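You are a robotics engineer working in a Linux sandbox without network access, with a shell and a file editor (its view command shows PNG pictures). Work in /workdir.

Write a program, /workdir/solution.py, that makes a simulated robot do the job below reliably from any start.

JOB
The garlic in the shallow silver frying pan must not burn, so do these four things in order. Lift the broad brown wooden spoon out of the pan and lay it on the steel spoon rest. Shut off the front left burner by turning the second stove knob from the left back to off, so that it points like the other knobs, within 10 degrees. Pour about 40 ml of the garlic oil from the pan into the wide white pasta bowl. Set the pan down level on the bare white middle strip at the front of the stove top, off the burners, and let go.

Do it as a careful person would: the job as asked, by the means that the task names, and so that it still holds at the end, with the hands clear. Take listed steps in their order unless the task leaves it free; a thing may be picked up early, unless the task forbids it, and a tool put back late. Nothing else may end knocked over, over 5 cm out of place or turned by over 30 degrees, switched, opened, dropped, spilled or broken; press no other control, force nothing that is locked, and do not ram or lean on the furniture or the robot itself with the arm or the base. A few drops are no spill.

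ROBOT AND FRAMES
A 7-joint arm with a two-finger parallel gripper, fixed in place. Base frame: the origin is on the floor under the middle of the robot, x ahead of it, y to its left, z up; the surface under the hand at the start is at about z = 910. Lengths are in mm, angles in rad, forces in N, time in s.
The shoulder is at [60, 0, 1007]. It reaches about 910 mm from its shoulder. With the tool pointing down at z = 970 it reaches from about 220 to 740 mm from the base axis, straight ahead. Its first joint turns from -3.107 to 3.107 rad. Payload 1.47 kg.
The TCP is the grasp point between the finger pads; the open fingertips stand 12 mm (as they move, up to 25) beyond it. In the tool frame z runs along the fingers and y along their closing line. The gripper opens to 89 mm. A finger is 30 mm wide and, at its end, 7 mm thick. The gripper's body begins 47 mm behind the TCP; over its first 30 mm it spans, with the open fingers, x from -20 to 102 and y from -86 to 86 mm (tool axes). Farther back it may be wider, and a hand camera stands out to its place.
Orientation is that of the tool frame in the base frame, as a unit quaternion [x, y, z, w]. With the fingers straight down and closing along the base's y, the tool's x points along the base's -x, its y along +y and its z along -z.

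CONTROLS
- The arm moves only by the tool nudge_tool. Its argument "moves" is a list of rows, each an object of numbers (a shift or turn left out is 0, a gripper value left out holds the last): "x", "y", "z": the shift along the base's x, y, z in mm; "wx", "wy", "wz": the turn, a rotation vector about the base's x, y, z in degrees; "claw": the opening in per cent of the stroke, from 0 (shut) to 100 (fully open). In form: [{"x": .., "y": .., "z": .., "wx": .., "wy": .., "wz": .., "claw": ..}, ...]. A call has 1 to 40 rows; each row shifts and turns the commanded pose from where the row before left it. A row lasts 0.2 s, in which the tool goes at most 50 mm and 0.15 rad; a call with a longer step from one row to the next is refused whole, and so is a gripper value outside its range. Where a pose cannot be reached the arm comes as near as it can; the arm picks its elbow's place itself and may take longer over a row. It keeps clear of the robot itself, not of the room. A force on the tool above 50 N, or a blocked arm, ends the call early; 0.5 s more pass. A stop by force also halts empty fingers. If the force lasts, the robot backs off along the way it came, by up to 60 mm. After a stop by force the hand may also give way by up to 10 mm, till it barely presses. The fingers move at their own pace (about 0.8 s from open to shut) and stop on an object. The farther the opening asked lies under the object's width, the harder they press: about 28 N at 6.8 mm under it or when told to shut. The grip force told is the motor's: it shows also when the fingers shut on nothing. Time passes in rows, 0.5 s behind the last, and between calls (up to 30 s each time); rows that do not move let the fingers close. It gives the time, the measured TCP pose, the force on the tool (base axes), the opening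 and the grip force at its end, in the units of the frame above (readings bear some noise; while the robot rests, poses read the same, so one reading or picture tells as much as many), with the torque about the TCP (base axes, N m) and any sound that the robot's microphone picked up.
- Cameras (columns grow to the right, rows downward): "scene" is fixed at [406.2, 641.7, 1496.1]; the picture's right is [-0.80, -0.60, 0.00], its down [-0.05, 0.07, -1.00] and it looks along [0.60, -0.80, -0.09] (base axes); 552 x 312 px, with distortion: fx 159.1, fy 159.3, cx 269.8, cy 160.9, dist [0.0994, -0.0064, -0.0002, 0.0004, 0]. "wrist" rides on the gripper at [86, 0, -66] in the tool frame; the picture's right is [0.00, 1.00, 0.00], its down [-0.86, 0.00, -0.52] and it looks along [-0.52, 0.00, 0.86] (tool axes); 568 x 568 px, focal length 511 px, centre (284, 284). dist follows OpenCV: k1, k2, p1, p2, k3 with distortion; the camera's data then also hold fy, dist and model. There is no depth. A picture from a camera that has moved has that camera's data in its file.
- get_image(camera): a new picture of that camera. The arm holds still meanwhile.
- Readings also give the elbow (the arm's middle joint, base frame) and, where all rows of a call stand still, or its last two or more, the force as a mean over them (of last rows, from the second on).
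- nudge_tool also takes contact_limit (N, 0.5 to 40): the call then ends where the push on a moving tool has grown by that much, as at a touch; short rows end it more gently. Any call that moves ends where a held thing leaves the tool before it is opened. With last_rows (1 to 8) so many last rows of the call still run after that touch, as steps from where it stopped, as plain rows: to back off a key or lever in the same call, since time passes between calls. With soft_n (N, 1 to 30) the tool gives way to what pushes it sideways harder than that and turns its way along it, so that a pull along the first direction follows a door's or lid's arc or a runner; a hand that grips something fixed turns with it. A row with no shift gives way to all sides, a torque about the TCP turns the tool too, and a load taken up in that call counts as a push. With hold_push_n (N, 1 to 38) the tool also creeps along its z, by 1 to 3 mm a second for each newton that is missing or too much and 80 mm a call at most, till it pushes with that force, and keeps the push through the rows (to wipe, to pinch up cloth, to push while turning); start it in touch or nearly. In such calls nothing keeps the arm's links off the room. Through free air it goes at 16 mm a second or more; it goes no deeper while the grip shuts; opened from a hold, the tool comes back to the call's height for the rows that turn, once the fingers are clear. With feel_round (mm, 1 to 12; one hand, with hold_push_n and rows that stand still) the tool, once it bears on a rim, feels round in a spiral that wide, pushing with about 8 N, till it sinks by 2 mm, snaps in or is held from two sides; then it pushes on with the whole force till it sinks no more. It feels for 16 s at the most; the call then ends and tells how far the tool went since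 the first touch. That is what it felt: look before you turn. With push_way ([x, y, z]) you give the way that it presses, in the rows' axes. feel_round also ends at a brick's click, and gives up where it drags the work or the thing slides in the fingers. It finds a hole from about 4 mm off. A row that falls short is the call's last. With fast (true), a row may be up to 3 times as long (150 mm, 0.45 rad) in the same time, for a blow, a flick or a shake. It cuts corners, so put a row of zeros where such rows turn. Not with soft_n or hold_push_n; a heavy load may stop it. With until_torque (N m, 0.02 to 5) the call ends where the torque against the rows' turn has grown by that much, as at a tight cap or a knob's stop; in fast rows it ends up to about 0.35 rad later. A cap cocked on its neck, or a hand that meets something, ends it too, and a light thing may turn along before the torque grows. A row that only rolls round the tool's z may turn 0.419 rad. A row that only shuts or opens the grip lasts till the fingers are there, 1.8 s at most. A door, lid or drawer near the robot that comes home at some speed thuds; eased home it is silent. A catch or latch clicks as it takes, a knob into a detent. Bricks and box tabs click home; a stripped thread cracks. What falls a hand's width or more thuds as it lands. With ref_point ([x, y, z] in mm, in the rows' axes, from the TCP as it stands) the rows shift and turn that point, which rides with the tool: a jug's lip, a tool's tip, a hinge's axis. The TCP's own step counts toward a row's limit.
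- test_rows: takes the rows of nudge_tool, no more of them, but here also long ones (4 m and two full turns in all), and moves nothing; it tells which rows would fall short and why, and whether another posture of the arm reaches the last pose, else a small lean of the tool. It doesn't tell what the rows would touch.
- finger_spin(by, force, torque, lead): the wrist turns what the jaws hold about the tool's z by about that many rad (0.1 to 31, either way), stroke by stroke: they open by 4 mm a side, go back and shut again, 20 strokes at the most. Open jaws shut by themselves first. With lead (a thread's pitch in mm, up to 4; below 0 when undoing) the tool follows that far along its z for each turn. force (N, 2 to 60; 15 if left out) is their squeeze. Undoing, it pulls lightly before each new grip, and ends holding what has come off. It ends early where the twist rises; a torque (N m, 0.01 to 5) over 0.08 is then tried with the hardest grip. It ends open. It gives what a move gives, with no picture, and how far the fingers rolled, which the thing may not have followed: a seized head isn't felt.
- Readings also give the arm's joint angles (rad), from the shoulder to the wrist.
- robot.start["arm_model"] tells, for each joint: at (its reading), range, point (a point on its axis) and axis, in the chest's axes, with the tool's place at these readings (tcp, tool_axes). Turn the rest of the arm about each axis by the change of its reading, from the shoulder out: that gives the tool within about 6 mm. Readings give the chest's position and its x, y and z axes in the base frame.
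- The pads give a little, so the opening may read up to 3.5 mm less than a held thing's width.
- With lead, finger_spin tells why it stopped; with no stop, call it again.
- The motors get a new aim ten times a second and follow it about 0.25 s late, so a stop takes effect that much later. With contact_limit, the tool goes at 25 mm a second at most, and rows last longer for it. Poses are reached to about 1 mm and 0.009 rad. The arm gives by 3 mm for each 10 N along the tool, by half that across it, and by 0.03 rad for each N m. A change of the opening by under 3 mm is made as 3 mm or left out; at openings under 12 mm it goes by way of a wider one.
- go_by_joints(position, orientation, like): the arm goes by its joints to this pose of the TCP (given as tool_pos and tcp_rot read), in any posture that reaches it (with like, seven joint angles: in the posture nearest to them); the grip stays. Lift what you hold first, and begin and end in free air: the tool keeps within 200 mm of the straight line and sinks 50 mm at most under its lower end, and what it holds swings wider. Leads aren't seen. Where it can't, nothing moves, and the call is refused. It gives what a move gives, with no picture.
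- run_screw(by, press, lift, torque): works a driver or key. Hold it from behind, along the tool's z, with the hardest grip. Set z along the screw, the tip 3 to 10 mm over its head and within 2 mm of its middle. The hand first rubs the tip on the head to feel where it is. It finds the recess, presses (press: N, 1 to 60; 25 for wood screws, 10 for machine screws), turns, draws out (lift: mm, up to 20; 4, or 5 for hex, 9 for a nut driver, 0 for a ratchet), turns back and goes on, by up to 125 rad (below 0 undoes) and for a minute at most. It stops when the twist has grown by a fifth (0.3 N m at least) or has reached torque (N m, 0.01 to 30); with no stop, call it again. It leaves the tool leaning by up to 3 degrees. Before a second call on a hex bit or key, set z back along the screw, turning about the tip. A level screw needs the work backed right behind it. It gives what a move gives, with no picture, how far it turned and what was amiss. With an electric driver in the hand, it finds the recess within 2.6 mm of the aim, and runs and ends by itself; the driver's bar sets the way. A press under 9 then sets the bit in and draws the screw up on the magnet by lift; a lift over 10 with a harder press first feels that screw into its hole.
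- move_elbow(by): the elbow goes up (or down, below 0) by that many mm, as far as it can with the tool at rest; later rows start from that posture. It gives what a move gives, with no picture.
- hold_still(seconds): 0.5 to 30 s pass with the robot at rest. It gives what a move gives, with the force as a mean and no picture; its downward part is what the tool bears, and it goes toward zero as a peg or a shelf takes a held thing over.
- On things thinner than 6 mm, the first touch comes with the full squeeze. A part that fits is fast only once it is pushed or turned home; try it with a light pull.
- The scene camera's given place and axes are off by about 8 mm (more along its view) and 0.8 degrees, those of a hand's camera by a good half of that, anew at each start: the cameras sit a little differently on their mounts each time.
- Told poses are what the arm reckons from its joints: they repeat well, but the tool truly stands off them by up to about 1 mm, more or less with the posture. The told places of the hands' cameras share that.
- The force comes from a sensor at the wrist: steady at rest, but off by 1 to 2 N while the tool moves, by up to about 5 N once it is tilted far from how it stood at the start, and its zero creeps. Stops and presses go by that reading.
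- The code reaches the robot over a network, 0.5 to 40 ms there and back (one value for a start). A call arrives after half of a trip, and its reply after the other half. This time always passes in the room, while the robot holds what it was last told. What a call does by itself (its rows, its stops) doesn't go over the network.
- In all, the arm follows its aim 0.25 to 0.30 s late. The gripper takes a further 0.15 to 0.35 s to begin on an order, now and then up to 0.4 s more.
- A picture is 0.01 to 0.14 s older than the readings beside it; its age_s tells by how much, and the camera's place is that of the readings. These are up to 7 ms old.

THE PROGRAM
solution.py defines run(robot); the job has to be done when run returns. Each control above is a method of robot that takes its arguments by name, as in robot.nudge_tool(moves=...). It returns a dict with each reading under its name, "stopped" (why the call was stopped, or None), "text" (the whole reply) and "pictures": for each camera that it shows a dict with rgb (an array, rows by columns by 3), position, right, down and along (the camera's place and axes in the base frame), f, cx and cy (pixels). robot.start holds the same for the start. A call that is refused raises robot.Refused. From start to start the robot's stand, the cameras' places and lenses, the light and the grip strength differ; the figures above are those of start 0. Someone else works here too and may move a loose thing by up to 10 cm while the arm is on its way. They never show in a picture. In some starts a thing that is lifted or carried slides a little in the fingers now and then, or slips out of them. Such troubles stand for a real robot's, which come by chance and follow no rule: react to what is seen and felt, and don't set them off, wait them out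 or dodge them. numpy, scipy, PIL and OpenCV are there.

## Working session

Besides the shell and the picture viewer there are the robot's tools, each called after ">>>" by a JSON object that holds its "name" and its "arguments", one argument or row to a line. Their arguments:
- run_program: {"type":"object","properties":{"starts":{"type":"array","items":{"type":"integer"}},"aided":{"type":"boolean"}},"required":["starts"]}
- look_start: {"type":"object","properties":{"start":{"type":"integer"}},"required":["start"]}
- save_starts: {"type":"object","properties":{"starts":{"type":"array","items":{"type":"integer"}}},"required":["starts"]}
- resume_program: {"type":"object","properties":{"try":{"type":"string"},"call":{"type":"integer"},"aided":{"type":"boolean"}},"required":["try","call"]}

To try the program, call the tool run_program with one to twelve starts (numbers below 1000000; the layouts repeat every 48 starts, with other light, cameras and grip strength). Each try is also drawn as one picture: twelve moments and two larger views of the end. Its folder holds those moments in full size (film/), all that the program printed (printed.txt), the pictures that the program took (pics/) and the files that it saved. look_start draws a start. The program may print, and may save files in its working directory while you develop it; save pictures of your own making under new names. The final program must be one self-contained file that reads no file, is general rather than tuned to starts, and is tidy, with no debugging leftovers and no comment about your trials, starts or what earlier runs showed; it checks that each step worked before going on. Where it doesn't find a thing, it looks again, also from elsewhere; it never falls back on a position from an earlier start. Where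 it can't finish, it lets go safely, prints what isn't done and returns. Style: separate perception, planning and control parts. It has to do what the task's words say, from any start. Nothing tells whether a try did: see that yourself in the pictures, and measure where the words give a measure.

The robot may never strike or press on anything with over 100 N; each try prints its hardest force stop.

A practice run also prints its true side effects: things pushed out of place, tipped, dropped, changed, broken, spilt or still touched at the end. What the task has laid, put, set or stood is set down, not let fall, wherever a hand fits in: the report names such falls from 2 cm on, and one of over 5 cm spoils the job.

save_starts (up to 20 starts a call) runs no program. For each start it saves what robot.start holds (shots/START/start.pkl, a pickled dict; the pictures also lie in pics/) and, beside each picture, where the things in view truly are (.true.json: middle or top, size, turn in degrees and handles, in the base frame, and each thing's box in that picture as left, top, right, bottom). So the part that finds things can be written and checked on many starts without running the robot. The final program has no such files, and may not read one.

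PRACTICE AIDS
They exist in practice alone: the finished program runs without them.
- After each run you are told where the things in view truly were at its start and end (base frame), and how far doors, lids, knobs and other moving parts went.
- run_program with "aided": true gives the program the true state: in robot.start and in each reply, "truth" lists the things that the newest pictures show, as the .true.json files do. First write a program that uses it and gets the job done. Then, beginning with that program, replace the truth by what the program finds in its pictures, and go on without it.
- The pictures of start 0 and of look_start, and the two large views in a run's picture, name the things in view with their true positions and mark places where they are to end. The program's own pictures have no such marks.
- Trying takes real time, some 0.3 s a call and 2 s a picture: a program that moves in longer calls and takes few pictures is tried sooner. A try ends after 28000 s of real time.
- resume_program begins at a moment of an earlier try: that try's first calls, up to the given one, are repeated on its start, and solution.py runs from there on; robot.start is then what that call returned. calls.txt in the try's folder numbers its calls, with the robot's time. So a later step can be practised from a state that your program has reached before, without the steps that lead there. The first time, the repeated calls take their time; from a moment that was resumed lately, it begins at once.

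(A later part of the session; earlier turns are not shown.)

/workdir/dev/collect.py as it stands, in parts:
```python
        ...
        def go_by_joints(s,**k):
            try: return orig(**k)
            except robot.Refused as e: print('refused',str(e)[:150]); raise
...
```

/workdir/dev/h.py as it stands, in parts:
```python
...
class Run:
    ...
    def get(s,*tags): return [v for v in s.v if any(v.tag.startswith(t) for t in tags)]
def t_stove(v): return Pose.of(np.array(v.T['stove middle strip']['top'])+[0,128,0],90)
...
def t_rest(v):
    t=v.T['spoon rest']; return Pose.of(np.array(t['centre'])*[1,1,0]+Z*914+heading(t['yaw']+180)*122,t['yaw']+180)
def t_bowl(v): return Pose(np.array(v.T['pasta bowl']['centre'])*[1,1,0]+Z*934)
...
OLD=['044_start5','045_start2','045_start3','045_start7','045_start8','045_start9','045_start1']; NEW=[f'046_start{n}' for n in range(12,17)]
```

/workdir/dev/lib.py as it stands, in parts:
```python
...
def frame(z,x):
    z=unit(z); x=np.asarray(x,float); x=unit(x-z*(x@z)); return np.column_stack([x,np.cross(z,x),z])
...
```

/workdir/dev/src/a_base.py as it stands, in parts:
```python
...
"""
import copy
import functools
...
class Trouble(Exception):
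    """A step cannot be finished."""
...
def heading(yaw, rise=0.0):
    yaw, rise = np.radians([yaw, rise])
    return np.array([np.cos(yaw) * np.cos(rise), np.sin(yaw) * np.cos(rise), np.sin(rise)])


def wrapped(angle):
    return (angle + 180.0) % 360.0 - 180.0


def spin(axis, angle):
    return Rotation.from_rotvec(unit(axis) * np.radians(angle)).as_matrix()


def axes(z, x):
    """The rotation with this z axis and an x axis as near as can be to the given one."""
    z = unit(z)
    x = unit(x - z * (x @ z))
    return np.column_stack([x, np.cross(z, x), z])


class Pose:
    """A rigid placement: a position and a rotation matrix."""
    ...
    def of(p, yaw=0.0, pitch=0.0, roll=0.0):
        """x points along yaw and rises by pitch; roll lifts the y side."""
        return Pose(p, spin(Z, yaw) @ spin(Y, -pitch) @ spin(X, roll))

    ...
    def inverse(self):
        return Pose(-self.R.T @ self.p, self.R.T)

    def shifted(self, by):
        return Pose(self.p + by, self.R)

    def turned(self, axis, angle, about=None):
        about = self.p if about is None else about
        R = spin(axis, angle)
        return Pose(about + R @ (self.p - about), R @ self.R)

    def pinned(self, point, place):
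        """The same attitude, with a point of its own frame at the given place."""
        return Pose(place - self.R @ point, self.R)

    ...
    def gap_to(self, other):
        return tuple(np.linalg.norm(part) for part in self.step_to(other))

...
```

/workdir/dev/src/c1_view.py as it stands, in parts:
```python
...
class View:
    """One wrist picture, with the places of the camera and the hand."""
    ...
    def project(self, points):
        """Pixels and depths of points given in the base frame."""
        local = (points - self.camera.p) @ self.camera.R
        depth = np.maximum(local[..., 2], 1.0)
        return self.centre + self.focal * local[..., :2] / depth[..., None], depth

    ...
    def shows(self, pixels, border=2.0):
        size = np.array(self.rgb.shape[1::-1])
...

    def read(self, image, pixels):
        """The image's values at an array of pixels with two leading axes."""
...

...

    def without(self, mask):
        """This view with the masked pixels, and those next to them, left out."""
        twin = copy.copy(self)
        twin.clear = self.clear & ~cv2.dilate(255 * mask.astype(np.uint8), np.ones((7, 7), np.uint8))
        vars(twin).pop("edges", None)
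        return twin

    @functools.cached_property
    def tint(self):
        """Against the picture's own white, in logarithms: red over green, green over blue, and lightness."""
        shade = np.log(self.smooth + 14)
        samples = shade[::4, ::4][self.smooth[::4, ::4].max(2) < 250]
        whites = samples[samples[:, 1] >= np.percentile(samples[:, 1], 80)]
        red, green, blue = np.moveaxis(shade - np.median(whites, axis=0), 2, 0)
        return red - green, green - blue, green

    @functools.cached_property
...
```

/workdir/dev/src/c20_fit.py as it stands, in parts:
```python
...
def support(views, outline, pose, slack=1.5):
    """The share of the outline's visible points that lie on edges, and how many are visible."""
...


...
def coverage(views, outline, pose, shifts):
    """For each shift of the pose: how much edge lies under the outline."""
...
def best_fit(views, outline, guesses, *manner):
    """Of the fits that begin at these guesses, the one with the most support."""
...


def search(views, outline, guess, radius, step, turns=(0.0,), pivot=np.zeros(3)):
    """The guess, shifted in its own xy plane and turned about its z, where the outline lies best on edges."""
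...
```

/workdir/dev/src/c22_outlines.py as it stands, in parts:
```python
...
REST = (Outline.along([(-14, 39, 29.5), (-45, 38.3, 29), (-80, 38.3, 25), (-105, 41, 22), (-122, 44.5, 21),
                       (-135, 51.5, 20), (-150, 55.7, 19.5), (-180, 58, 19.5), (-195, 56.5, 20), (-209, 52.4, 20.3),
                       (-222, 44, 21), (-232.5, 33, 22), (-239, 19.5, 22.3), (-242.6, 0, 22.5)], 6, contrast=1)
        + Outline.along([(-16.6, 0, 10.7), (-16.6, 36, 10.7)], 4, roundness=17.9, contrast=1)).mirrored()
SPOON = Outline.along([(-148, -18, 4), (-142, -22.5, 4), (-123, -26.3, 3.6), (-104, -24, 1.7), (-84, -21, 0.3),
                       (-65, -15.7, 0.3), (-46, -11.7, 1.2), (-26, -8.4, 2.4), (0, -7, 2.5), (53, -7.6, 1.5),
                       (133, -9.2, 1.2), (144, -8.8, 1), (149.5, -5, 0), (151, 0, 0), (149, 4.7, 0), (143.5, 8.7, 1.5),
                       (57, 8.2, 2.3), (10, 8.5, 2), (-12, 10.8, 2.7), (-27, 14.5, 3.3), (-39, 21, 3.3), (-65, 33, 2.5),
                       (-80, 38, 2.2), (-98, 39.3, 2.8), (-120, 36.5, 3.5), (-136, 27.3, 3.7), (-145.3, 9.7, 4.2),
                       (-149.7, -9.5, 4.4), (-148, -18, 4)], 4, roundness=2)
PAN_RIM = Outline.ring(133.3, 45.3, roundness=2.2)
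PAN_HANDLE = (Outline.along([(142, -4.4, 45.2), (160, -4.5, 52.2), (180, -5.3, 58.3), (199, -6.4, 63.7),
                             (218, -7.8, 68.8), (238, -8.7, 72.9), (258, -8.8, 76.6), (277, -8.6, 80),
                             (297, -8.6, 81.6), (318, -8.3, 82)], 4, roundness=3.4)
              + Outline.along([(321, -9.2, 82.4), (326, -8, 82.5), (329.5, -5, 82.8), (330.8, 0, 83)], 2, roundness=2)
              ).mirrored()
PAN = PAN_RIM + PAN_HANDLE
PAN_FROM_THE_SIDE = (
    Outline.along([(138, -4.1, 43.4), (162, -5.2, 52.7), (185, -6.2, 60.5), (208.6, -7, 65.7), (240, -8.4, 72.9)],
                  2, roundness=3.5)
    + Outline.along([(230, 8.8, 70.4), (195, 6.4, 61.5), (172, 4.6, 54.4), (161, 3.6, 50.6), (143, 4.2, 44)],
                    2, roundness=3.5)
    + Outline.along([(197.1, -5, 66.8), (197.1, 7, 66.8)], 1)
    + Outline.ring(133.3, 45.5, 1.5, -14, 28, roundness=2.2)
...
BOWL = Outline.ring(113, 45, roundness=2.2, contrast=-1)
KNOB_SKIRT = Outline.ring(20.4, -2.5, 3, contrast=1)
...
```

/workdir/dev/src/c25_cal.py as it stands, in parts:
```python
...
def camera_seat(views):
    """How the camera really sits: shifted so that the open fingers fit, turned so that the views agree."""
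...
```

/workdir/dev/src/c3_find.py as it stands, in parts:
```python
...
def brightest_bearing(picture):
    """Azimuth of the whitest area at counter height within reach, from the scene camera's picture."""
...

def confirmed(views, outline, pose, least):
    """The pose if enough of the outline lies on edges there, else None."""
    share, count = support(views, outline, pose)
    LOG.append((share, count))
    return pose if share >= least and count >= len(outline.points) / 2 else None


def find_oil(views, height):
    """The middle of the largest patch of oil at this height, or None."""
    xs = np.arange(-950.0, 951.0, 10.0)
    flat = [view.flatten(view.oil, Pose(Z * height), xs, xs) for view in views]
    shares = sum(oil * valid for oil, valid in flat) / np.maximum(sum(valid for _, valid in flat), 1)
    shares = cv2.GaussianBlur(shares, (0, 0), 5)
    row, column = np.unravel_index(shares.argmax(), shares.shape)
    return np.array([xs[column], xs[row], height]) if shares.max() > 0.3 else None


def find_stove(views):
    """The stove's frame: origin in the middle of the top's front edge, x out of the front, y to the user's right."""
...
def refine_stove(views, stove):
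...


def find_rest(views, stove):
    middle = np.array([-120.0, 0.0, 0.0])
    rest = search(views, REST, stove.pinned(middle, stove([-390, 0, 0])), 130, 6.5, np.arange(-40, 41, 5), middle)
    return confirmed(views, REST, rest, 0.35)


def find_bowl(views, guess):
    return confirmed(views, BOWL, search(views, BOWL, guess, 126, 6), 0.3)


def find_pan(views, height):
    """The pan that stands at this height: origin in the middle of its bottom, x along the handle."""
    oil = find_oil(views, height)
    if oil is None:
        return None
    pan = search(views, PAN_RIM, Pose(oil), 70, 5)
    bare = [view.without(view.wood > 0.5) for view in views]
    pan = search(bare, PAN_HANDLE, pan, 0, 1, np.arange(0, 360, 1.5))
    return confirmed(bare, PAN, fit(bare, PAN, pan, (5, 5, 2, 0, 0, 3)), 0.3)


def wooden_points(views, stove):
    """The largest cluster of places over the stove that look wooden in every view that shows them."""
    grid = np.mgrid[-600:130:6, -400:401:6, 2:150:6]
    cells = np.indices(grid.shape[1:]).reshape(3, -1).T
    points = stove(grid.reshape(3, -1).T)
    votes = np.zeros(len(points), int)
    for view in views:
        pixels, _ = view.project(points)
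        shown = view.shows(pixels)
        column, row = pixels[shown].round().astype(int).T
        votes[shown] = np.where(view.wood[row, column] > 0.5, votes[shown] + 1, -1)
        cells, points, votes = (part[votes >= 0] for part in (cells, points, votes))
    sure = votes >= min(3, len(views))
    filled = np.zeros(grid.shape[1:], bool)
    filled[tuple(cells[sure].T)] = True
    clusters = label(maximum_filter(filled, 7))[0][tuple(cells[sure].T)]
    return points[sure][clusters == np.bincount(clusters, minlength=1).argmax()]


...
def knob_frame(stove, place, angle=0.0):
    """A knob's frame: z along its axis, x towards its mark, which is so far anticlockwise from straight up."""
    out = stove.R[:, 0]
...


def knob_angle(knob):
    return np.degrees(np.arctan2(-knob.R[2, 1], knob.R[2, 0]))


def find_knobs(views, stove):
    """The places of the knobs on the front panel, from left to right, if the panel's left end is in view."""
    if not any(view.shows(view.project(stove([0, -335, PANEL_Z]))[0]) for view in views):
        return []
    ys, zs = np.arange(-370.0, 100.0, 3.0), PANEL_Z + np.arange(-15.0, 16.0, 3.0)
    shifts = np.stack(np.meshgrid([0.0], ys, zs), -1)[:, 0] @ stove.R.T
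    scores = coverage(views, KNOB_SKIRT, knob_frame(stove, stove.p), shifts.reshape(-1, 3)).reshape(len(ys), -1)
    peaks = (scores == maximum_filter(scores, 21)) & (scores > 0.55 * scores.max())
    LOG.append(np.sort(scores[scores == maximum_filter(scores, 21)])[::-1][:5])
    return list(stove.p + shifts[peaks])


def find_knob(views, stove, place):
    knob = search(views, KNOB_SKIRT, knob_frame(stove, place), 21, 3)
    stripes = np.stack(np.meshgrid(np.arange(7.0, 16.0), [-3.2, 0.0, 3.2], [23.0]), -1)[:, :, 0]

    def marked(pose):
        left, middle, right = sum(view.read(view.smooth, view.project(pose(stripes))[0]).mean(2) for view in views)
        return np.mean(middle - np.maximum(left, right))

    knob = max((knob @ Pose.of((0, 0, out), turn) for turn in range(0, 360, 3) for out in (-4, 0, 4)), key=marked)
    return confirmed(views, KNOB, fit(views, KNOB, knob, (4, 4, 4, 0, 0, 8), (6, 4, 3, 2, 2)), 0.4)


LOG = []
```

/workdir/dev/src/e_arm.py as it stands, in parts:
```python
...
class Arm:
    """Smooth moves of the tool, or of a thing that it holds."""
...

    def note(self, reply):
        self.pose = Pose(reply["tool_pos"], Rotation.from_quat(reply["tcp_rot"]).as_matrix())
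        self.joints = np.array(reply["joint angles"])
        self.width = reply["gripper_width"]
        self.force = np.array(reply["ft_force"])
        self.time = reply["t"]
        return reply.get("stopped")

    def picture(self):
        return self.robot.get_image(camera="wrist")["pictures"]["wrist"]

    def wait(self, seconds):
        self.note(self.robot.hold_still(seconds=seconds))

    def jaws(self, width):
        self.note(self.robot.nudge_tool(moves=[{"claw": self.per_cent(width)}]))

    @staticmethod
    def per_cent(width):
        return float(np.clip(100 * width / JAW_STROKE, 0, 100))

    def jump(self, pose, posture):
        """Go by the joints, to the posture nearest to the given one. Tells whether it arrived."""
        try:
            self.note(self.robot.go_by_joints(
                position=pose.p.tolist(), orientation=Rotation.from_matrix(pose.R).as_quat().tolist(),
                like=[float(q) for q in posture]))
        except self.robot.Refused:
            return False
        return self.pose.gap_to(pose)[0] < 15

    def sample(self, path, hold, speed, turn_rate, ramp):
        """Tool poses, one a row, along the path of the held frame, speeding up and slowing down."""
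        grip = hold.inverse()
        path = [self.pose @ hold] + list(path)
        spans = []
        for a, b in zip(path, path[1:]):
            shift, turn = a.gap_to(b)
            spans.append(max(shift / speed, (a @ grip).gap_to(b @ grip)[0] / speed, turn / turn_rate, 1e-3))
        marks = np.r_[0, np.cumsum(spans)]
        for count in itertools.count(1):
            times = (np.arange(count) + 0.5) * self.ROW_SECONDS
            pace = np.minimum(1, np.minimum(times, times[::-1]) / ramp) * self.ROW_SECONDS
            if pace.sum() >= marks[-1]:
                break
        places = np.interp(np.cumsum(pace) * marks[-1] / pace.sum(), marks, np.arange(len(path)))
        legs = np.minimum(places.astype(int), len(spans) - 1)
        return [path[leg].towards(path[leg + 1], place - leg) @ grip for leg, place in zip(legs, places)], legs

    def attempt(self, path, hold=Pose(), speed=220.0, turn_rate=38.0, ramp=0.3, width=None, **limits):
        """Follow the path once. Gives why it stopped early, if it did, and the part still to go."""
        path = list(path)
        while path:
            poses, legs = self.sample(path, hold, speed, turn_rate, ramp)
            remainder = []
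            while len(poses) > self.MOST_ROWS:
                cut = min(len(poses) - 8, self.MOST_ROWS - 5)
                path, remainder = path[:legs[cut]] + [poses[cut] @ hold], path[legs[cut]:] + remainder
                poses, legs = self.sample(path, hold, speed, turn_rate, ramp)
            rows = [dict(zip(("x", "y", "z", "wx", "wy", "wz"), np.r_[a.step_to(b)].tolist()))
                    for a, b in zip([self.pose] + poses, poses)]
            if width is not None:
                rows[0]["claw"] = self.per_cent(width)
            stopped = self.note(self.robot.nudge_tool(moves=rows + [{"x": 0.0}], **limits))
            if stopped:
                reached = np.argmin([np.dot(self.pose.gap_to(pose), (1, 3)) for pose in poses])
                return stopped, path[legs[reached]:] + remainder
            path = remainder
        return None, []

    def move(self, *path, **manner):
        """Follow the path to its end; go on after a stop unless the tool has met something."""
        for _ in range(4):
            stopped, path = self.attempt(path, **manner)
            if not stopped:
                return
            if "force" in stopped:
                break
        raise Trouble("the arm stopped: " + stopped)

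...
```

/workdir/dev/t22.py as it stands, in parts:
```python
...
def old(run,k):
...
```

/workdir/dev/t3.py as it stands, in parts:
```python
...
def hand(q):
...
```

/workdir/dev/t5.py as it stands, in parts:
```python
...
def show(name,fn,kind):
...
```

```bash
cd /workdir/dev/src; mkdir -p ../src_old; cp *.py ../src_old/
python3 - <<'E'
import re
s=open('c3_find.py').read()
s=s.replace("    LOG.append((share, count))\n","").replace("    LOG.append(np.sort(scores[scores == maximum_filter(scores, 21)])[::-1][:5])\n","").replace("\n\nLOG = []\n","\n\n").replace("\n\nLOG = []","\n\n")
s=s.replace('''def confirmed(views, outline, pose, least):
    """The pose if enough of the outline lies on edges there, else None."""
    share, count = support(views, outline, pose)
    return pose if share >= least and count >= len(outline.points) / 2 else None
''','''def confirmed(views, outline, pose, least):
    """The pose if enough of the outline lies on edges there, else None."""
    share, count = support(views, outline, pose)
    return pose if share >= least and count >= len(outline.points) / 4 else None
''')
s=s.replace('''def find_oil(views, height):
    """The middle of the largest patch of oil at this height, or None."""
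''','''def find_oil(views, height, bowl=None):
    """The middle of the largest patch of oil at this height, outside the bowl if that is known, or None."""
''').replace('''    shares = cv2.GaussianBlur(shares, (0, 0), 5)
''','''    if bowl is not None:
        shares[np.hypot(xs - bowl.p[0], xs[:, None] - bowl.p[1]) < 100] = 0
    shares = cv2.GaussianBlur(shares, (0, 0), 5)
''')
s=s.replace('''    middle = np.array([-120.0, 0.0, 0.0])
    rest = search(views, REST, stove.pinned(middle, stove([-390, 0, 0])), 130, 6.5, np.arange(-40, 41, 5), middle)
    return confirmed(views, REST, rest, 0.35)
''','''    """The spoon rest: origin under its curled end, x away from its dish."""
    middle = np.array([-120.0, 0.0, 0.0])
    bare = [view.without_wood() for view in views]
    rest = search(bare, REST, stove.pinned(middle, stove([-390, 0, 0])), 130, 6.5, np.arange(-40, 41, 5), middle)
    return confirmed(bare, REST, rest, 0.35)
''')
s=s.replace('''def find_bowl(views, guess):
    return confirmed(views, BOWL, search(views, BOWL, guess, 126, 6), 0.3)
''','''def find_bowl(views, stove):
    """The bowl: origin in the middle of its foot."""
    return confirmed(views, BOWL, search(views, BOWL, Pose(stove(BOWL_BURNER)), 132, 6), 0.3)
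''')
a=s.index('def find_pan('); b=s.index('def wooden_points')
s=s[:a]+'''def find_pan(views, stove, bowl=None):
    """The pan, on a grate or on the bare top: origin in the middle of its bottom, x along the handle."""
    oil = find_oil(views, stove.p[2] + GRATE_HEIGHT, bowl)
    if oil is None:
        return None
    bare = [view.without_wood() for view in views]
    rims = [search(views, PAN_RIM, Pose(oil - Z * lower), 80, 5) for lower in (0, GRATE_HEIGHT)]
    pan = search(bare, PAN_HANDLE, max(rims, key=lambda rim: support(views, PAN_RIM, rim)), 0, 1, np.arange(0, 360, 1.5))
    return confirmed(bare, PAN, fit(bare, PAN, pan, (5, 5, 2, 0, 0, 3)), 0.3)


'''+s[b:]
a=s.index('def knob_angle'); 
s=s[:a]+'''def knob_angle(knob):
    """How far the knob's bar is turned anticlockwise from upright, which is off."""
    return (np.degrees(np.arctan2(-knob.R[2, 1], knob.R[2, 0])) + 12) % 180 - 12


def find_second_knob(views, stove):
    """The place of the second knob from the left, if the panel's left end and the pair of knobs there show."""
    if not any(view.shows(view.project(stove([0, -335, PANEL_Z]))[0]) for view in views):
        return None
    ys, zs = np.arange(-370.0, 100.0, 3.0), PANEL_Z + np.arange(-15.0, 16.0, 3.0)
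    shifts = np.stack(np.meshgrid([0.0], ys, zs), -1)[:, 0] @ stove.R.T
    scores = coverage(views, KNOB_SKIRT, knob_frame(stove, stove.p), shifts.reshape(-1, 3)).reshape(len(ys), -1)
    places = stove.p + shifts[(scores == maximum_filter(scores, 21)) & (scores > 0.55 * scores.max())]
    return places[1] if len(places) > 1 and 80 < np.linalg.norm(places[1] - places[0]) < 125 else None


'''+s[s.index('def find_knob('):]
open('c3_find.py','w').write(s.rstrip('\n')+'\n\n\n')

s=open('c1_view.py').read()
a=s.index('    def without('); b=s.index('    @functools.cached_property\n    def tint')
s=s[:a]+'''    def without_wood(self):
        """This view with the wooden pixels, and those next to them, left out."""
        wooden = 255 * (self.wood > 0.5).astype(np.uint8)
        twin = copy.copy(self)
        twin.clear = self.clear & ~cv2.dilate(wooden, np.ones((7, 7), np.uint8))
        vars(twin).pop("edges", None)
        return twin

'''+s[b:]
open('c1_view.py','w').write(s)
s=open('c22_outlines.py').read()
s=s.replace("[(197.1, -5, 66.8), (197.1, 7, 66.8)], 1)","[(197.1, -5, 66.8), (197.1, 7, 66.8)], 0.4)")
open('c22_outlines.py','w').write(s)
E
cat > b_shapes.py <<'E'
# ======================================================================== the robot and the things

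WANTED_ML = 40.0
SURFACE_Z = 914.0

# In the tool's frame.
JAW_STROKE = 89.0
FINGER_CORNER = np.array([-15.0, 0.0, 24.5])
CAMERA_MOUNT = Pose((87, 0, -67), axes(np.array([-0.517, 0, 0.856]), Y))

# In the stove's frame: origin in the middle of the top's front edge, x out of the front, y to the cook's right.
GRATE_HEIGHT = 20.0
PAN_BURNER = np.array([-165.0, -219.0, GRATE_HEIGHT])
BOWL_BURNER = PAN_BURNER * [1, -1, 1]
STRIP_SPOT = np.array([-107.5, 0.0, 0.0])
PANEL_Z = -76.0

# In each thing's own frame.
SPOON_TIP = np.array([-152.5, 0.0, 0.0])
SPOON_BLADE = np.array([-105.0, 6.0, 0.0])
SPOON_GRIP_AT = np.array([120.0, 0.0, 0.0])
REST_DISH = np.array([-205.0, 0.0, 0.0])
PAN_LIP = np.array([-135.0, 0.0, 46.0])
PAN_GRIP_AT = np.array([213.0, 0.0, 65.0])
PAN_SLIDE_WAY = np.array([1.0, 0.5, 0.13])
BOWL_HEIGHT = 45.0
BOWL_FLOOR = 6.5

# The millilitres that the pan still holds at a tilt.
POUR_TILTS = np.array([26.0, 32.5, 33.9, 35.6, 37.6, 39.8, 41.0, 45.6, 55.0])
POUR_KEPT = np.array([125.0, 77.0, 66.0, 56.0, 46.0, 33.0, 26.0, 13.0, 0.0])


E
cat > c4_follow.py <<'E'
# ======================================================================== perception: following and measuring

def spoon_still_at(view, spoon):
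    return confirmed([view], SPOON, fit([view], SPOON, spoon, (3, 3, 2, 2, 1, 1)), 0.4)


def spoon_near(views, spoon):
    spoon = search(views, SPOON, spoon, 40, 5, np.arange(-12, 13, 3))
    return confirmed(views, SPOON, fit(views, SPOON, spoon, (3, 3, 6, 5, 3, 1)), 0.4)


def spoon_in_hand(view, expected):
    """The held spoon. Only its handle shows, so the expected pose stands unless the tip is clearly elsewhere."""
    guesses = [expected @ Pose.of((0, 0, 0), pitch=droop).pinned(SPOON_GRIP_AT, SPOON_GRIP_AT - slide * X)
               for droop in (0, 8, 16, 24) for slide in (0, 10)]
    spoon = best_fit([view], SPOON, guesses, (6, 1, 4, 2, 5, 1.5), (16, 10, 6, 4, 3, 2), SPOON_GRIP_AT)
    moved = np.linalg.norm(spoon(SPOON_TIP) - expected(SPOON_TIP)) > 30
    return spoon if moved and support([view], SPOON, spoon)[0] > 0.7 else expected


def rest_still_at(view, rest):
    bare = [view.without_wood()]
    return confirmed(bare, REST, fit(bare, REST, rest, (2, 2, 1, 0, 0, 1), (5, 3, 2)), 0.28)


def pan_still_at(views, pan):
    """The standing pan as it shows from beside its handle."""
    pan = fit(views, PAN_FROM_THE_SIDE, pan, (2, 2, 1.5, 0, 0, 0.7), pivot=PAN_GRIP_AT)
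    return confirmed(views, PAN_FROM_THE_SIDE, pan, 0.4)


def pan_near(views, pan):
    pan = search(views, PAN, pan, 40, 5, np.arange(-9, 10, 3))
    return confirmed(views, PAN, fit(views, PAN, pan, (3, 3, 3, 3, 3, 1), (5, 3, 2, 2)), 0.4)


def pan_in_hand(view, seated, slid):
    """The held pan, and how far it has slid from where a fresh grip seats it."""
    def slide(pose):
        return seated.inverse()(pose(PAN_GRIP_AT))[0] - PAN_GRIP_AT[0]

    fits = [fit([view], PAN_FROM_THE_SIDE, seated @ Pose((slid + more) * PAN_SLIDE_WAY), (3, 3, 2, 1, 1.5, 1),
                (14, 9, 6, 4, 3, 2), PAN_GRIP_AT) for more in range(-16, 9, 4)]
    pan = max(fits, key=lambda pose: support([view], PAN_FROM_THE_SIDE, pose)[0] - 0.01 * abs(slide(pose) - slid))
    if confirmed([view], PAN_FROM_THE_SIDE, pan, 0.45) is None:
        return seated @ Pose(slid * PAN_SLIDE_WAY), slid
    return pan, slide(pan)


def oil_in_bowl(view, bowl):
    """Millilitres in the bowl, by how high the pool stands on the far wall, or by how much floor a patch covers."""
    bowl = fit([view], BOWL, bowl, (6, 6, 6, 1, 1, 0), (4, 3, 2, 2), Z * BOWL_HEIGHT)
    sight = (bowl.p - view.camera.p) @ bowl.R
    spokes = np.array([heading(np.degrees(np.arctan2(sight[1], sight[0])) + turn) for turn in range(-60, 61, 3)])

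    def sampled(image, radii, heights):
        return view.read(image, view.project(bowl(spokes[:, None] * radii[:, None] + Z * heights[:, None]))[0])

    radii = np.sqrt(np.linspace(200, 2000, 20))
    covered = sampled(view.oil, radii, np.full(len(radii), BOWL_FLOOR)).mean()
    heights = np.arange(2.0, 22.0, 0.05)
    red, _, blue = np.median(sampled(view.smooth, 41.5 + 0.95 * heights, heights), axis=0).T
    if blue[:30].mean() / red[:30].mean() > 0.8 * blue[-60:].mean() / red[-60:].mean():
        return 16 * covered
    edge = 60 + gaussian_filter1d(blue, 5, order=1)[60:].argmax()
    meniscus = red[edge - 30:edge].min() < 0.95 * red[edge - 60:edge - 40].mean()
    return max(9.2 * (heights[edge] - BOWL_FLOOR - 0.9 * meniscus), 16 * covered)


E
cat > d_plan.py <<'E'
# ======================================================================== planning: where to look from

# A look, in the stove's frame: target, the camera's yaw, rise and distance from it, the way of the picture's foot.
SURVEY_LOOKS = (((-200, 110, 40), 0, 84, 440, 10), ((-360, 25, 20), 5, 66, 430, 15),
                ((-120, -90, 70), -15, 62, 370, 10), ((-140, -140, 60), 50, 78, 420, 45),
                ((-120, -70, 80), 110, 62, 340, 70))
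REST_LOOKS = (((-330, 30, 30), 12, 66, 400, 12), ((-340, 10, 30), -12, 64, 400, 5))
KNOB_LOOKS = (((2, -170, PANEL_Z), -15, 32, 390, 90),)
STRIP_LOOKS = (((-120, 0, 40), -30, 62, 430, 45), ((-120, -20, 40), -20, 78, 420, 50))
PAN_LOOKS = (((-200, 90, 40), -50, 62, 430, 50), ((-130, -140, 60), -20, 78, 400, 50),
             ((-130, -140, 60), -25, 55, 400, 40))
SCAN_OFFSETS = (0, 28, -28, -56, 56, 84, 112, 14, -84, -112)


def look_pose(target, yaw, rise, distance, foot_yaw):
    away = heading(yaw, rise)
    camera = Pose(target + distance * away, axes(-away, np.cross(away, heading(foot_yaw))))
    return camera @ CAMERA_MOUNT.inverse()


def scan_pose(azimuth):
    return look_pose(heading(azimuth) * 580 + Z * (SURFACE_Z + 40), azimuth + 180, 80, 480, azimuth + 180)


def stove_looks(stove, looks, elsewhere=False):
    """Tool poses for these looks, or for the same targets from other places."""
    aside, lower = (14, 6) if elsewhere else (0, 0)
    return [look_pose(stove(target), stove.yaw + yaw + aside, rise - lower, distance, stove.yaw + foot_yaw)
            for target, yaw, rise, distance, foot_yaw in looks]


def posture(pose, work):
    """Joint angles to stay near: the arm turned towards the wrist, the rest as suits the kind of work."""
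    wrist = pose(-Z * (0 if work == "look" else 270))
    facing = np.arctan2(wrist[1], wrist[0])
    return {"look": [facing, -0.6, 0.0, 1.5, 0.0, 0.9, 0.0],
            "spoon": [facing + 1.0, -0.6, -1.2, 2.2, -0.4, 0.8, -0.2],
            "knob": [facing, 0.0, 0.0, 2.2, -1.6, 1.4, 0.0],
            "pan": [facing - 0.6, -0.3, 0.4, 2.6, -1.6, 1.4, 1.2]}[work]


# ======================================================================== planning: grips and ways

def upright(pose):
    return Pose.of(pose.p, pose.yaw, pose.pitch)


def spoon_grasp(spoon, depth):
    """Pinch of the handle's edges, slanted from behind, with the fingers' lowest corner so deep under it."""
    tool = Pose(R=axes(-heading(0, 34), Z))
    return upright(spoon) @ tool.pinned(FINGER_CORNER, SPOON_GRIP_AT - depth * Z)


def swung_clear(spoon, pan):
    """The spoon, swung on the pan's rim till the fingers have room between its handle and the pan's."""
    along, aside, height = pan.inverse()(spoon(SPOON_GRIP_AT))
    if not (135 < along < 360 and abs(aside) < 44 and height > PAN_LIP[2]):
        return spoon
    return spoon.turned(Z, np.copysign(np.degrees((52 - abs(aside)) / SPOON_GRIP_AT[0]), aside))


def over_rest(rest, past_curl, height, pitch):
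    """Spoon pose with its tip so far past the rest's curl and so high, on a line to the dish's middle."""
    attitude = Pose.of((0, 0, 0), rest.yaw + 5, pitch)
    aside = np.tan(np.radians(5)) * (-REST_DISH[0] - past_curl)
    return attitude.pinned(SPOON_TIP, rest([-past_curl, aside, height]))


def lies_on_rest(spoon, rest):
    along, aside, height = rest.inverse()(spoon(SPOON_BLADE)) - REST_DISH
    return -35 < along < 70 and abs(aside) < 32 and height < 45 and abs(wrapped(spoon.yaw - rest.yaw)) < 20


def knob_grasp(knob, back=0.0):
    """Fingers along the knob's axis, on either side of its bar, or so far short of that."""
    out = knob.R[:, 2]
    return Pose(knob.p + out * (31 + back), axes(-out, spin(out, knob_angle(knob)) @ Z))


def pan_grasp(pan, roll=32.4):
    """Hook grip from the side: one finger under the handle, the other on it, farther out."""
    z = heading(104.5, -3.8)
    return pan @ Pose(PAN_GRIP_AT - 7 * z, spin(z, roll) @ axes(z, -X))


def pan_entry(pan, back=0.0):
    """The hand rolled back so that the open fingers pass the handle, or so far short of that."""
    return pan_grasp(pan, 20.4).shifted(3 * Z) @ Pose(-back * Z)


def pan_seated(tool, jaw_width):
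    """Where the hook grip holds the pan: the farther the handle pries the jaws apart, the more the pan tips."""
    hanging = Pose.of((0, 0, 0), -1, 0.75 * (jaw_width - 41)).pinned(PAN_GRIP_AT, PAN_GRIP_AT)
    return tool @ pan_grasp(Pose()).inverse() @ hanging


def way_down(stove, spot):
    """Pan poses from above a spot down to it. On the strip the rim has to slip under the bowl's brim."""
    out, right = stove.R[:, 0], stove.R[:, 1]
    if spot.p[2] > stove.p[2] + GRATE_HEIGHT / 2:
        return [spot.shifted(Z * height + out * ahead) for height, ahead in ((65, 12), (30, 4), (15, 0), (5, 0))]
    return [spot.shifted(Z * height - right * aside).turned(out, -lean)
            for height, aside, lean in ((62, 36, 0), (32, 36, 5), (17, 36, 5), (10, 9, 4), (5, 0, 0))]


def strip_spot(stove):
    return Pose.of(stove(STRIP_SPOT), stove.yaw + 31)


def stands_on_strip(pan, stove):
    along, aside, height = stove.inverse()(pan.p) - STRIP_SPOT
    return abs(along) < 20 and abs(aside) < 6 and abs(height) < 7 and pan.lean < 3


def gauge_pose(stove, bowl):
    """Level pan pose beside the bowl, from which the hand's camera sees into the bowl."""
    return Pose.of(bowl.p + stove.R @ [10, -285, 51], stove.yaw + 35)


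def pour_pose(stove, bowl, tilt, height=22.0, aside=0.0, back=0.0):
    """Pan pose with its lip so high over the bowl's brim, over its middle or off it by so much."""
    yaw = stove.yaw + 12
    lip = bowl.p + Z * (BOWL_HEIGHT + height) - stove.R[:, 1] * aside - heading(yaw) * back
    return Pose.of((0, 0, 0), yaw, tilt).pinned(PAN_LIP, lip)


def way_to_pour(stove, bowl):
    """Pan poses from beside the bowl to a tilt over it at which nothing flows yet."""
    return [Pose.of(bowl.p + stove.R @ [39, -238, 86], stove.yaw + 20),
            pour_pose(stove, bowl, 18, 61, 60, 25), pour_pose(stove, bowl, 26, 31)]


def next_tilt(steepest, poured):
    """Tilt for the next pour, from the steepest tilt so far and what it gave. The first one errs on the short side."""
    if steepest is None:
        return 36.8
    kept = np.interp(steepest, POUR_TILTS, POUR_KEPT)
    missing = WANTED_ML - poured if poured > 6 else 0.6 * WANTED_ML
    return float(np.interp(missing - kept, -POUR_KEPT, POUR_TILTS))


E
python3 - <<'E'
s=open('e_arm.py').read()
a=s.index('    def note('); b=s.index('    def sample(')
s=s[:a]+'''    def note(self, reply):
        self.pose = Pose(reply["tool_pos"], Rotation.from_quat(reply["tcp_rot"]).as_matrix())
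        self.width = reply["gripper_width"]
        self.force = np.array(reply["ft_force"])
        self.time = reply["t"]
        return reply.get("stopped")

    def nudge(self, rows, **limits):
        try:
            return self.note(self.robot.nudge_tool(moves=rows, **limits))
        except self.robot.Refused as refusal:
            raise Trouble(f"a move was refused: {refusal}") from refusal

    def wait(self, seconds):
        self.note(self.robot.hold_still(seconds=seconds))

    def jaws(self, width):
        self.nudge([{"claw": self.per_cent(width)}])

    @staticmethod
    def per_cent(width):
        return float(np.clip(100 * width / JAW_STROKE, 0, 100))

    def jump(self, pose, work):
        """Go through free air, into the posture for this kind of work; in a straight line if the joints find no way."""
        for _ in range(2):
            try:
                stopped = self.note(self.robot.go_by_joints(
                    position=pose.p.tolist(), orientation=Rotation.from_matrix(pose.R).as_quat().tolist(),
                    like=[float(angle) for angle in posture(pose, work)]))
            except self.robot.Refused:
                self.move(pose, slack=np.inf)
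                continue
            if stopped and "force" in stopped:
                raise Trouble(stopped)
            return

'''+s[b:]
s=s.replace('''self.note(self.robot.nudge_tool(moves=rows + [{"x": 0.0}], **limits))''','''self.nudge(rows + [{"x": 0.0}], **limits)''')
a=s.index('    def move(')
s=s[:a]+'''    def move(self, *path, hold=Pose(), slack=8.0, **manner):
        """Follow the path to within the slack of its end, unless the tool meets or loses something."""
        goal = path[-1] @ hold.inverse()
        for _ in range(3):
            stopped, path = self.attempt(path, hold, **manner)
            if stopped and ("force" in stopped or "left the tool" in stopped):
                raise Trouble(stopped)
            if np.dot(self.pose.gap_to(goal), (1, 2)) < slack:
                return
            path = path or [goal @ hold]
        raise Trouble("the arm does not reach its goal")

    def feel(self, pose, newtons, **manner):
        """Move slowly towards the pose. Tells whether the tool touched something on the way."""
        stopped, _ = self.attempt([pose], speed=22.0, ramp=0.1, contact_limit=newtons, **manner)
        return bool(stopped) and "force" in stopped


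class Lookout:
    """Carries the wrist camera about and finds things with it."""

    def __init__(self, robot, arm):
        self.robot, self.arm = robot, arm
        self.seat = Pose()
        self.stove = None
        self.views = []

    def see(self):
        return View(self.robot.get_image(camera="wrist")["pictures"]["wrist"], self.arm.pose, self.arm.width, self.seat)

    def visit(self, poses, work=None):
        """A view from each pose. With a kind of work, the arm takes its posture on the way to the first."""
        views = []
        for pose in poses:
            if work and not views:
                self.arm.jump(pose, work)
            else:
                self.arm.move(pose, slack=np.inf)
            views.append(self.see())
        return views

    def survey(self):
        """Find the stove, look it over, and learn from these views how the camera sits on the hand."""
        bearing = brightest_bearing(self.robot.start["pictures"]["scene"])
        scans = []
        for offset in SCAN_OFFSETS:
            scans += self.visit([scan_pose(bearing + offset)], "look")
            rough = find_stove(scans) if len(scans) > 1 else None
            if rough is None:
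                continue
            views = scans[-2:] + self.visit(stove_looks(rough, SURVEY_LOOKS))
            self.seat = camera_seat(views)
            views = [View(view.picture, view.tool, view.jaw_width, self.seat) for view in views]
            self.stove, self.views = refine_stove(views, rough), views[2:]
            if self.stove is not None:
                return
        raise Trouble("the stove was not found")

    def find(self, name, finder, looks, work):
        """Find a thing in the views at hand, else in new ones from these looks, else from other places."""
        found = finder(self.views, self.stove) if self.views else None
        for elsewhere in (False, True):
            if found is None:
                self.views = self.visit(stove_looks(self.stove, looks, elsewhere), work)
                found = finder(self.views, self.stove)
        if found is None:
            raise Trouble(f"the {name} was not found")
        return found

    def forget(self):
        """Drop the views at hand, as things may have changed since."""
        self.views = []


'''
open('e_arm.py','w').write(s)
E
cat > f_job.py <<'E'
# ======================================================================== the job

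def required(result, complaint):
    if result is None or result is False:
        raise Trouble(complaint)
    return result


class Work:
    """Something done with the arm and its camera."""

    def __init__(self, arm, lookout):
        self.arm, self.lookout, self.stove = arm, lookout, lookout.stove


class SpoonWork(Work):
    """Takes the spoon by the end of its handle and slides it in low over the rest, under any pot's handle."""

    held = None

    def lay_on_rest(self):
        looks = REST_LOOKS + SURVEY_LOOKS
        spoon = self.lookout.find("spoon", find_spoon, looks, "look")
        rest = self.lookout.find("spoon rest", find_rest, looks, "look")
        if not lies_on_rest(spoon, rest):
            self.pick_up(spoon, self.lookout.find("pan", find_pan, looks, "look"))
            rest = self.bring_over(rest)
            spoon = self.put_down(over_rest(rest, 264, 32, 3), 15)
            view = self.lookout.visit(stove_looks(self.stove, REST_LOOKS[:1]))
            spoon = required(spoon_near(view, spoon), "the spoon is not where it was laid")
            required(bool(lies_on_rest(spoon, rest)), "the spoon is not on its rest")
        return "the spoon lies on its rest"

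    def pick_up(self, spoon, pan):
        arm = self.arm
        required(bool(abs(wrapped(spoon.yaw - self.stove.yaw)) < 110), "the spoon's handle points out of reach")
        arm.jump(spoon_grasp(spoon, -190), "spoon")
        arm.move(spoon_grasp(spoon, -83), width=32)
        spoon = required(spoon_still_at(self.lookout.see(), spoon), "the spoon has been moved")
        depth = min(22.0, spoon(SPOON_GRIP_AT)[2] - self.stove.p[2] - 2)
        arm.move(spoon_grasp(spoon, -7))
        clear = swung_clear(spoon, pan)
        if clear is not spoon:
            arm.feel(spoon_grasp(spoon, 7), 3)
            arm.move(arm.pose.turned(Z, wrapped(clear.yaw - spoon.yaw), spoon.p), speed=50)
        arm.feel(spoon_grasp(clear, depth), 4)
        arm.jaws(0)
        self.held = arm.pose.inverse() @ clear
        required(self.holding(), "the fingers missed the spoon")
        self.carry(upright(clear).shifted(70 * Z), speed=90)

    def holding(self):
        return self.held is not None and 12 < self.arm.width < 28

    def carry(self, *path, **manner):
        """Move the spoon along a path, then see how it sits in the hand. Gives that view."""
        arm = self.arm
        arm.move(*path, hold=arm.pose.inverse() @ upright(arm.pose @ self.held), **manner)
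        required(self.holding(), "the spoon has slipped out")
        view = self.lookout.see()
        self.held = arm.pose.inverse() @ spoon_in_hand(view, arm.pose @ self.held)
        return view

    def bring_over(self, rest):
        """Bring the spoon over the rest, which may have been moved meanwhile. Gives where the rest is."""
        for _ in range(3):
            way = [over_rest(rest, *stop) for stop in ((-15, 90, 17), (40, 84, 14), (130, 70, 11), (264, 55, 7))]
            self.carry(way[0], speed=140, turn_rate=30)
            if rest_still_at(self.carry(*way[1:], speed=140, turn_rate=25), rest) is not None:
                return rest
            self.carry(*way[2::-1], way[0].shifted(120 * Z), speed=140, turn_rate=25)
            self.lookout.forget()
            former, rest = rest, self.lookout.find("spoon rest", find_rest, REST_LOOKS, None)
            self.carry(over_rest(rest, -15, 210, 17), speed=140, turn_rate=30)
            if former.gap_to(rest)[0] < 8:
                self.carry(*way, speed=140, turn_rate=25)
                return rest
        raise Trouble("the spoon rest does not stay in its place")

    def put_down(self, above, reach):
        """Lower the spoon from this pose till it touches, let go and back off. Gives where it should lie."""
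        arm = self.arm
        arm.move(above, hold=arm.pose.inverse() @ upright(arm.pose @ self.held), speed=60)
        required(self.holding(), "the spoon has slipped out")
        if not arm.feel(arm.pose.shifted(-reach * Z), 2.5):
            arm.feel(arm.pose.shifted(-8 * Z), 2.5)
        spoon, self.held = arm.pose @ self.held, None
        self.withdraw()
        return spoon

    def withdraw(self):
        arm = self.arm
        arm.jaws(max(42, arm.width))
        back = arm.pose @ Pose((20, 0, -85))
        arm.move(back, speed=120, slack=np.inf)
        arm.move(back.shifted(60 * Z + 40 * self.stove.R[:, 0]), width=JAW_STROKE, slack=np.inf)

    def recover(self):
        """Free the hand: a spoon that is still held goes down on what is under it."""
        if self.holding():
            spoon = upright(self.arm.pose @ self.held)
            self.put_down(Pose.of(spoon.p, spoon.yaw), spoon.p[2] - self.stove.p[2])
        elif self.arm.pose.p[2] < self.stove.p[2] + 220:
            self.withdraw()
        self.held = None


class KnobWork(Work):
    """Turns the knob clockwise against its stop."""

    def shut_off(self):
        place = self.lookout.find("second knob", find_second_knob, KNOB_LOOKS, "knob")
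        views = self.lookout.visit([look_pose(place, self.stove.yaw, 14, 232, self.stove.yaw + 90)])
        knob = required(find_knob(views, self.stove, place), "the knob does not show")
        if abs(knob_angle(knob)) > 6:
            self.arm.move(knob_grasp(knob, 55), width=27)
            knob = required(find_knob(views + [self.lookout.see()], self.stove, knob.p), "the knob does not show")
            self.turn(knob)
            knob = required(find_knob([self.lookout.see()], self.stove, knob.p), "the knob does not show")
        self.recover()
        required(bool(abs(knob_angle(knob)) <= 6), "the knob is not at off")
        return f"the knob points {knob_angle(knob):.0f} degrees from off"

    def turn(self, knob):
        arm, grasp, out = self.arm, knob_grasp(knob), knob.R[:, 2]
        arm.move(knob_grasp(knob, 24))
        arm.feel(grasp, 5)
        required(bool(arm.pose.gap_to(grasp)[0] < 6), "the fingers do not get round the knob")
        arm.jaws(0)
        required(5 < arm.width < 15, "the fingers missed the knob's bar")
        arm.attempt([arm.pose.turned(out, -knob_angle(knob) - 6)], turn_rate=30, until_torque=0.4)
        arm.jaws(32)
        arm.move(arm.pose.shifted(90 * out))

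    def recover(self):
        """Open, back off from the panel and rise over the stove top."""
        arm, out = self.arm, self.stove.R[:, 0]
        ahead, _, height = self.stove.inverse()(arm.pose.p)
        if ahead < 100 and height < 0:
            arm.jaws(max(32, arm.width))
            arm.move(arm.pose.shifted((120 - ahead) * out), slack=np.inf)
        if height < 150:
            arm.move(arm.pose.shifted((185 - height) * Z + 20 * out), width=JAW_STROKE, slack=np.inf)


class PanWork(Work):
    """Holds the pan in a hook grip, pours in portions, looking into the bowl between them, and sets it down."""

    GENTLY = dict(speed=70, turn_rate=12, ramp=0.7)
    held = origin = bowl = steepest = None
    slid = 0.0

    def pour(self):
        self.pick_up()
        poured = self.gauge()
        for _ in range(6):
            if poured > WANTED_ML - 4:
                return f"the bowl holds about {poured:.0f} ml"
            self.tip(next_tilt(self.steepest, poured))
            poured = self.gauge()
        raise Trouble(f"the bowl holds only about {poured:.0f} ml")

    def set_on_strip(self):
        self.pick_up()
        self.put_down(strip_spot(self.stove))
        pan = self.lookout.find("pan", lambda views, stove: pan_near(views, strip_spot(stove)), STRIP_LOOKS, None)
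        required(bool(stands_on_strip(pan, self.stove)), "the pan does not stand level between the grates")
        return "the pan stands on the strip"

    def pick_up(self):
        if self.holding():
            return
        arm, lookout = self.arm, self.lookout
        self.bowl = lookout.find("bowl", find_bowl, PAN_LOOKS, "pan")
        pan = lookout.find("pan", functools.partial(find_pan, bowl=self.bowl), PAN_LOOKS, "pan")
        lookout.forget()
        arm.jump(pan_entry(pan, 130).shifted(30 * Z), "pan")
        arm.jaws(53)
        views = [lookout.see()]
        required(pan_still_at(views, pan), "the pan has been moved")
        arm.move(pan_entry(pan, 50), speed=80)
        pan = required(pan_still_at(views + [lookout.see()], pan), "the pan has been moved")
        required(not arm.feel(pan_entry(pan), 5), "the fingers do not pass the pan's handle")
        arm.move(pan_grasp(pan), turn_rate=15)
        arm.jaws(0)
        self.held, self.origin, self.slid = arm.pose.inverse() @ pan, pan, 0.0
        required(self.holding(), "the fingers missed the pan's handle")
        way = way_down(self.stove, pan)[::-1]
        self.carry(*way[:2], speed=15, turn_rate=6)
        self.carry(*way[2:], **self.GENTLY)

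    def holding(self):
        return self.held is not None and 20 < self.arm.width < 75

    def carry(self, *path, **manner):
        """Move the pan along a path, then see how it sits in the hand. Gives that view."""
        arm = self.arm
        if path:
            arm.move(*path, hold=self.held, **manner)
        required(self.holding(), "the pan has slipped out")
        view = self.lookout.see()
        pan, self.slid = pan_in_hand(view, pan_seated(arm.pose, arm.width), self.slid)
        self.held = arm.pose.inverse() @ pan
        return view

    def gauge(self):
        """Hold the pan level beside the bowl, which may have been moved, and read how much oil is in the bowl."""
        for aside in (0, 0, 20, 40):
            place = gauge_pose(self.stove, self.bowl).shifted(-aside * self.stove.R[:, 1])
            view = self.carry(place, **self.GENTLY)
            bowl = find_bowl([view], self.stove)
            if bowl is not None and bowl.gap_to(self.bowl)[0] < 20:
                return oil_in_bowl(view, bowl)
            self.bowl = bowl or self.bowl
        raise Trouble("the bowl does not show")

    def tip(self, tilt):
        """Tilt the pan over the bowl, let the oil run, and bring the pan back. It goes back at once if it slides."""
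        arm, way = self.arm, way_to_pour(self.stove, self.bowl)
        self.carry(*way, **self.GENTLY)
        self.carry(pour_pose(self.stove, self.bowl, tilt - 4), speed=30, turn_rate=6)
        width = arm.width
        arm.move(pour_pose(self.stove, self.bowl, tilt), hold=self.held, speed=30, turn_rate=5)
        for _ in range(5):
            if arm.width > width + 0.8:
                break
            arm.wait(0.5)
        self.carry()
        self.steepest = max(self.steepest or 0.0, (arm.pose @ self.held).pitch)
        self.carry(way[-1], speed=70, turn_rate=15)
        self.carry(*way[-2::-1], **self.GENTLY)

    def put_down(self, spot):
        """Lower the pan till the stove bears it, let go and back off."""
        arm, way = self.arm, way_down(self.stove, spot)
        self.carry(*way[:2], **self.GENTLY)
        self.carry(*way[2:-1], speed=25, turn_rate=6)
        hanging = arm.force[2]
        self.carry(way[-1], speed=25, turn_rate=6)
        touched = arm.feel(spot.shifted(-8 * Z) @ self.held.inverse(), 3)
        required(touched or bool(arm.force[2] > hanging + 3), "the pan finds nothing to stand on")
        self.release(Pose.of((arm.pose @ self.held).p, spot.yaw))

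    def release(self, pan):
        arm, width = self.arm, self.arm.width
        self.held = None
        for more in (3.5, 7, 12):
            arm.jaws(width + more)
        arm.move(pan_entry(pan), width=max(55, arm.width), speed=20, turn_rate=12, slack=np.inf)
        self.withdraw()

    def withdraw(self):
        arm = self.arm
        arm.move(arm.pose @ Pose(-75 * Z), speed=60, slack=np.inf)
        arm.move(arm.pose.shifted(220 * Z), width=JAW_STROKE, slack=np.inf)

    def recover(self):
        """Bring a held pan level and clear of the grates; take an empty hand away from the handle."""
        if self.holding():
            pan = self.arm.pose @ self.held
            if pan.pitch > 10:
                self.carry(*way_to_pour(self.stove, self.bowl)[::-1], **self.GENTLY)
            elif pan.p[2] < self.stove.p[2] + 55:
                self.carry(*way_down(self.stove, Pose.of(pan.p * [1, 1, 0] + self.stove.p * Z, pan.yaw))[-2::-1],
                           speed=25, turn_rate=6)
        elif self.arm.pose.p[2] < self.stove.p[2] + 200:
            self.held = None
            self.arm.jaws(60)
            self.withdraw()

    def give_up(self):
        """Put a pan that is still held back where it was taken from."""
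        if self.holding():
            self.put_down(self.origin)


def persist(work, step, tries=3, until=np.inf):
    """Try a step till it has worked, the tries are used up or the time has come. Tells whether it worked."""
    for _ in range(tries):
        try:
            print("Done:", step())
            return True
        except Trouble as trouble:
            print("Trouble:", trouble)
            with contextlib.suppress(Trouble):
                work.recover()
        finally:
            work.lookout.forget()
        if work.arm.time > until:
            break
    return False


def run(robot):
    arm = Arm(robot)
    lookout = Lookout(robot, arm)
    laid = shut = poured = placed = False
    try:
        lookout.survey()
        spoon, knob, pan = (kind(arm, lookout) for kind in (SpoonWork, KnobWork, PanWork))
        laid = persist(spoon, spoon.lay_on_rest, until=BURNER_FIRST_AFTER)
        shut = persist(knob, knob.shut_off)
        laid = laid or persist(spoon, spoon.lay_on_rest, tries=2)
        poured = laid and persist(pan, pan.pour, tries=4)
        placed = laid and persist(pan, pan.set_on_strip)
        pan.give_up()
    except Trouble as trouble:
        print("Trouble:", trouble)
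    for done, step in ((laid, "laying the spoon on its rest"), (shut, "shutting off the burner"),
                       (poured, "pouring the oil"), (placed, "setting the pan on the strip")):
        if not done:
            print("Not done:", step)
E
sed -i 's/^import copy$/import contextlib\nimport copy/' a_base.py
sed -i 's/^SURFACE_Z = 914.0$/BURNER_FIRST_AFTER = 75.0  # seconds; from then on the burner goes before another try with the spoon\nSURFACE_Z = 914.0/' b_shapes.py
cd ..; cat > t35.py <<'E'
from t22 import *
class S: pass
b0=Pose.of((281,-307,914),90)
for (r,k),ml in zip((('034',77),('034',100),('034',122),('035',123),('035',146),('036',124),('036',146),('037',146)),(11,21,31,31,44,31,51,64)):
    v=old(r,k); print(ml,'%.1f'%oil_in_bowl(v,find_bowl([v],b0)),end='; ')
print()
for n in NEW+OLD[:6]:
    R=Run(n); print(n,np.array([oil_in_bowl(v,find_bowl([v],t_stove(v))) for v in R.get('bowl0','bowl1')]),[ (find_bowl([v],t_stove(v)).p-t_bowl(v).p)[:2] for v in R.get('bowl0','bowl1')])
E
python3 t35.py
```

```text
11 13.5; 21 22.1; 31 33.1; 31 32.2; 44 52.0; 31 19.3; 51 43.2; 64 59.8; 
046_start12 [ 0.  27.1 36.8] [array([-1.8, -0.9]), array([5.7, 4.4]), array([-2.1, -0.7])]
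046_start13 [ 0.  16.6 41.9] [array([-7.2, -3. ]), array([-7.2, -3.1]), array([-6.9, -3.5])]
046_start14 [ 0.  18.4 41.4] [array([-9.3, -2.6]), array([-6.6, -2.9]), array([-6. , -2.9])]
046_start15 [ 0.  16.  39.6] [array([-6.3, -0.9]), array([-6.7, -1. ]), array([-6.9, -1.2])]
046_start16 [ 0.  16.  40.5] [array([-5.3, -2.1]), array([-4.6, -1.6]), array([-4.8, -2. ])]
044_start5 [ 0.  16.1 38.2] [array([-7.5, -4.1]), array([-6.7, -3.3]), array([-6.8, -3.6])]
045_start2 [ 0.  19.8 40. ] [array([ 2.7, -0.1]), array([1.8, 0.2]), array([1.3, 0.3])]
045_start3 [ 0.  14.9 33.1] [array([-3.2, -3.1]), array([-4.9, -2.3]), array([-4.9, -2.5])]
045_start7 [ 0.  15.7 37.3] [array([-2.7, -2.2]), array([-2.3, -1.8]), array([-2.1, -1.4])]
045_start8 [ 0.  20.7 41.9] [array([-5.4, -1.4]), array([-5. , -1.3]), array([-4.8, -1.2])]
045_start9 [ 0.  16.  35.4] [array([-3.5, -1.5]), array([-3.4, -1.5]), array([-3.8, -1.6])]
```

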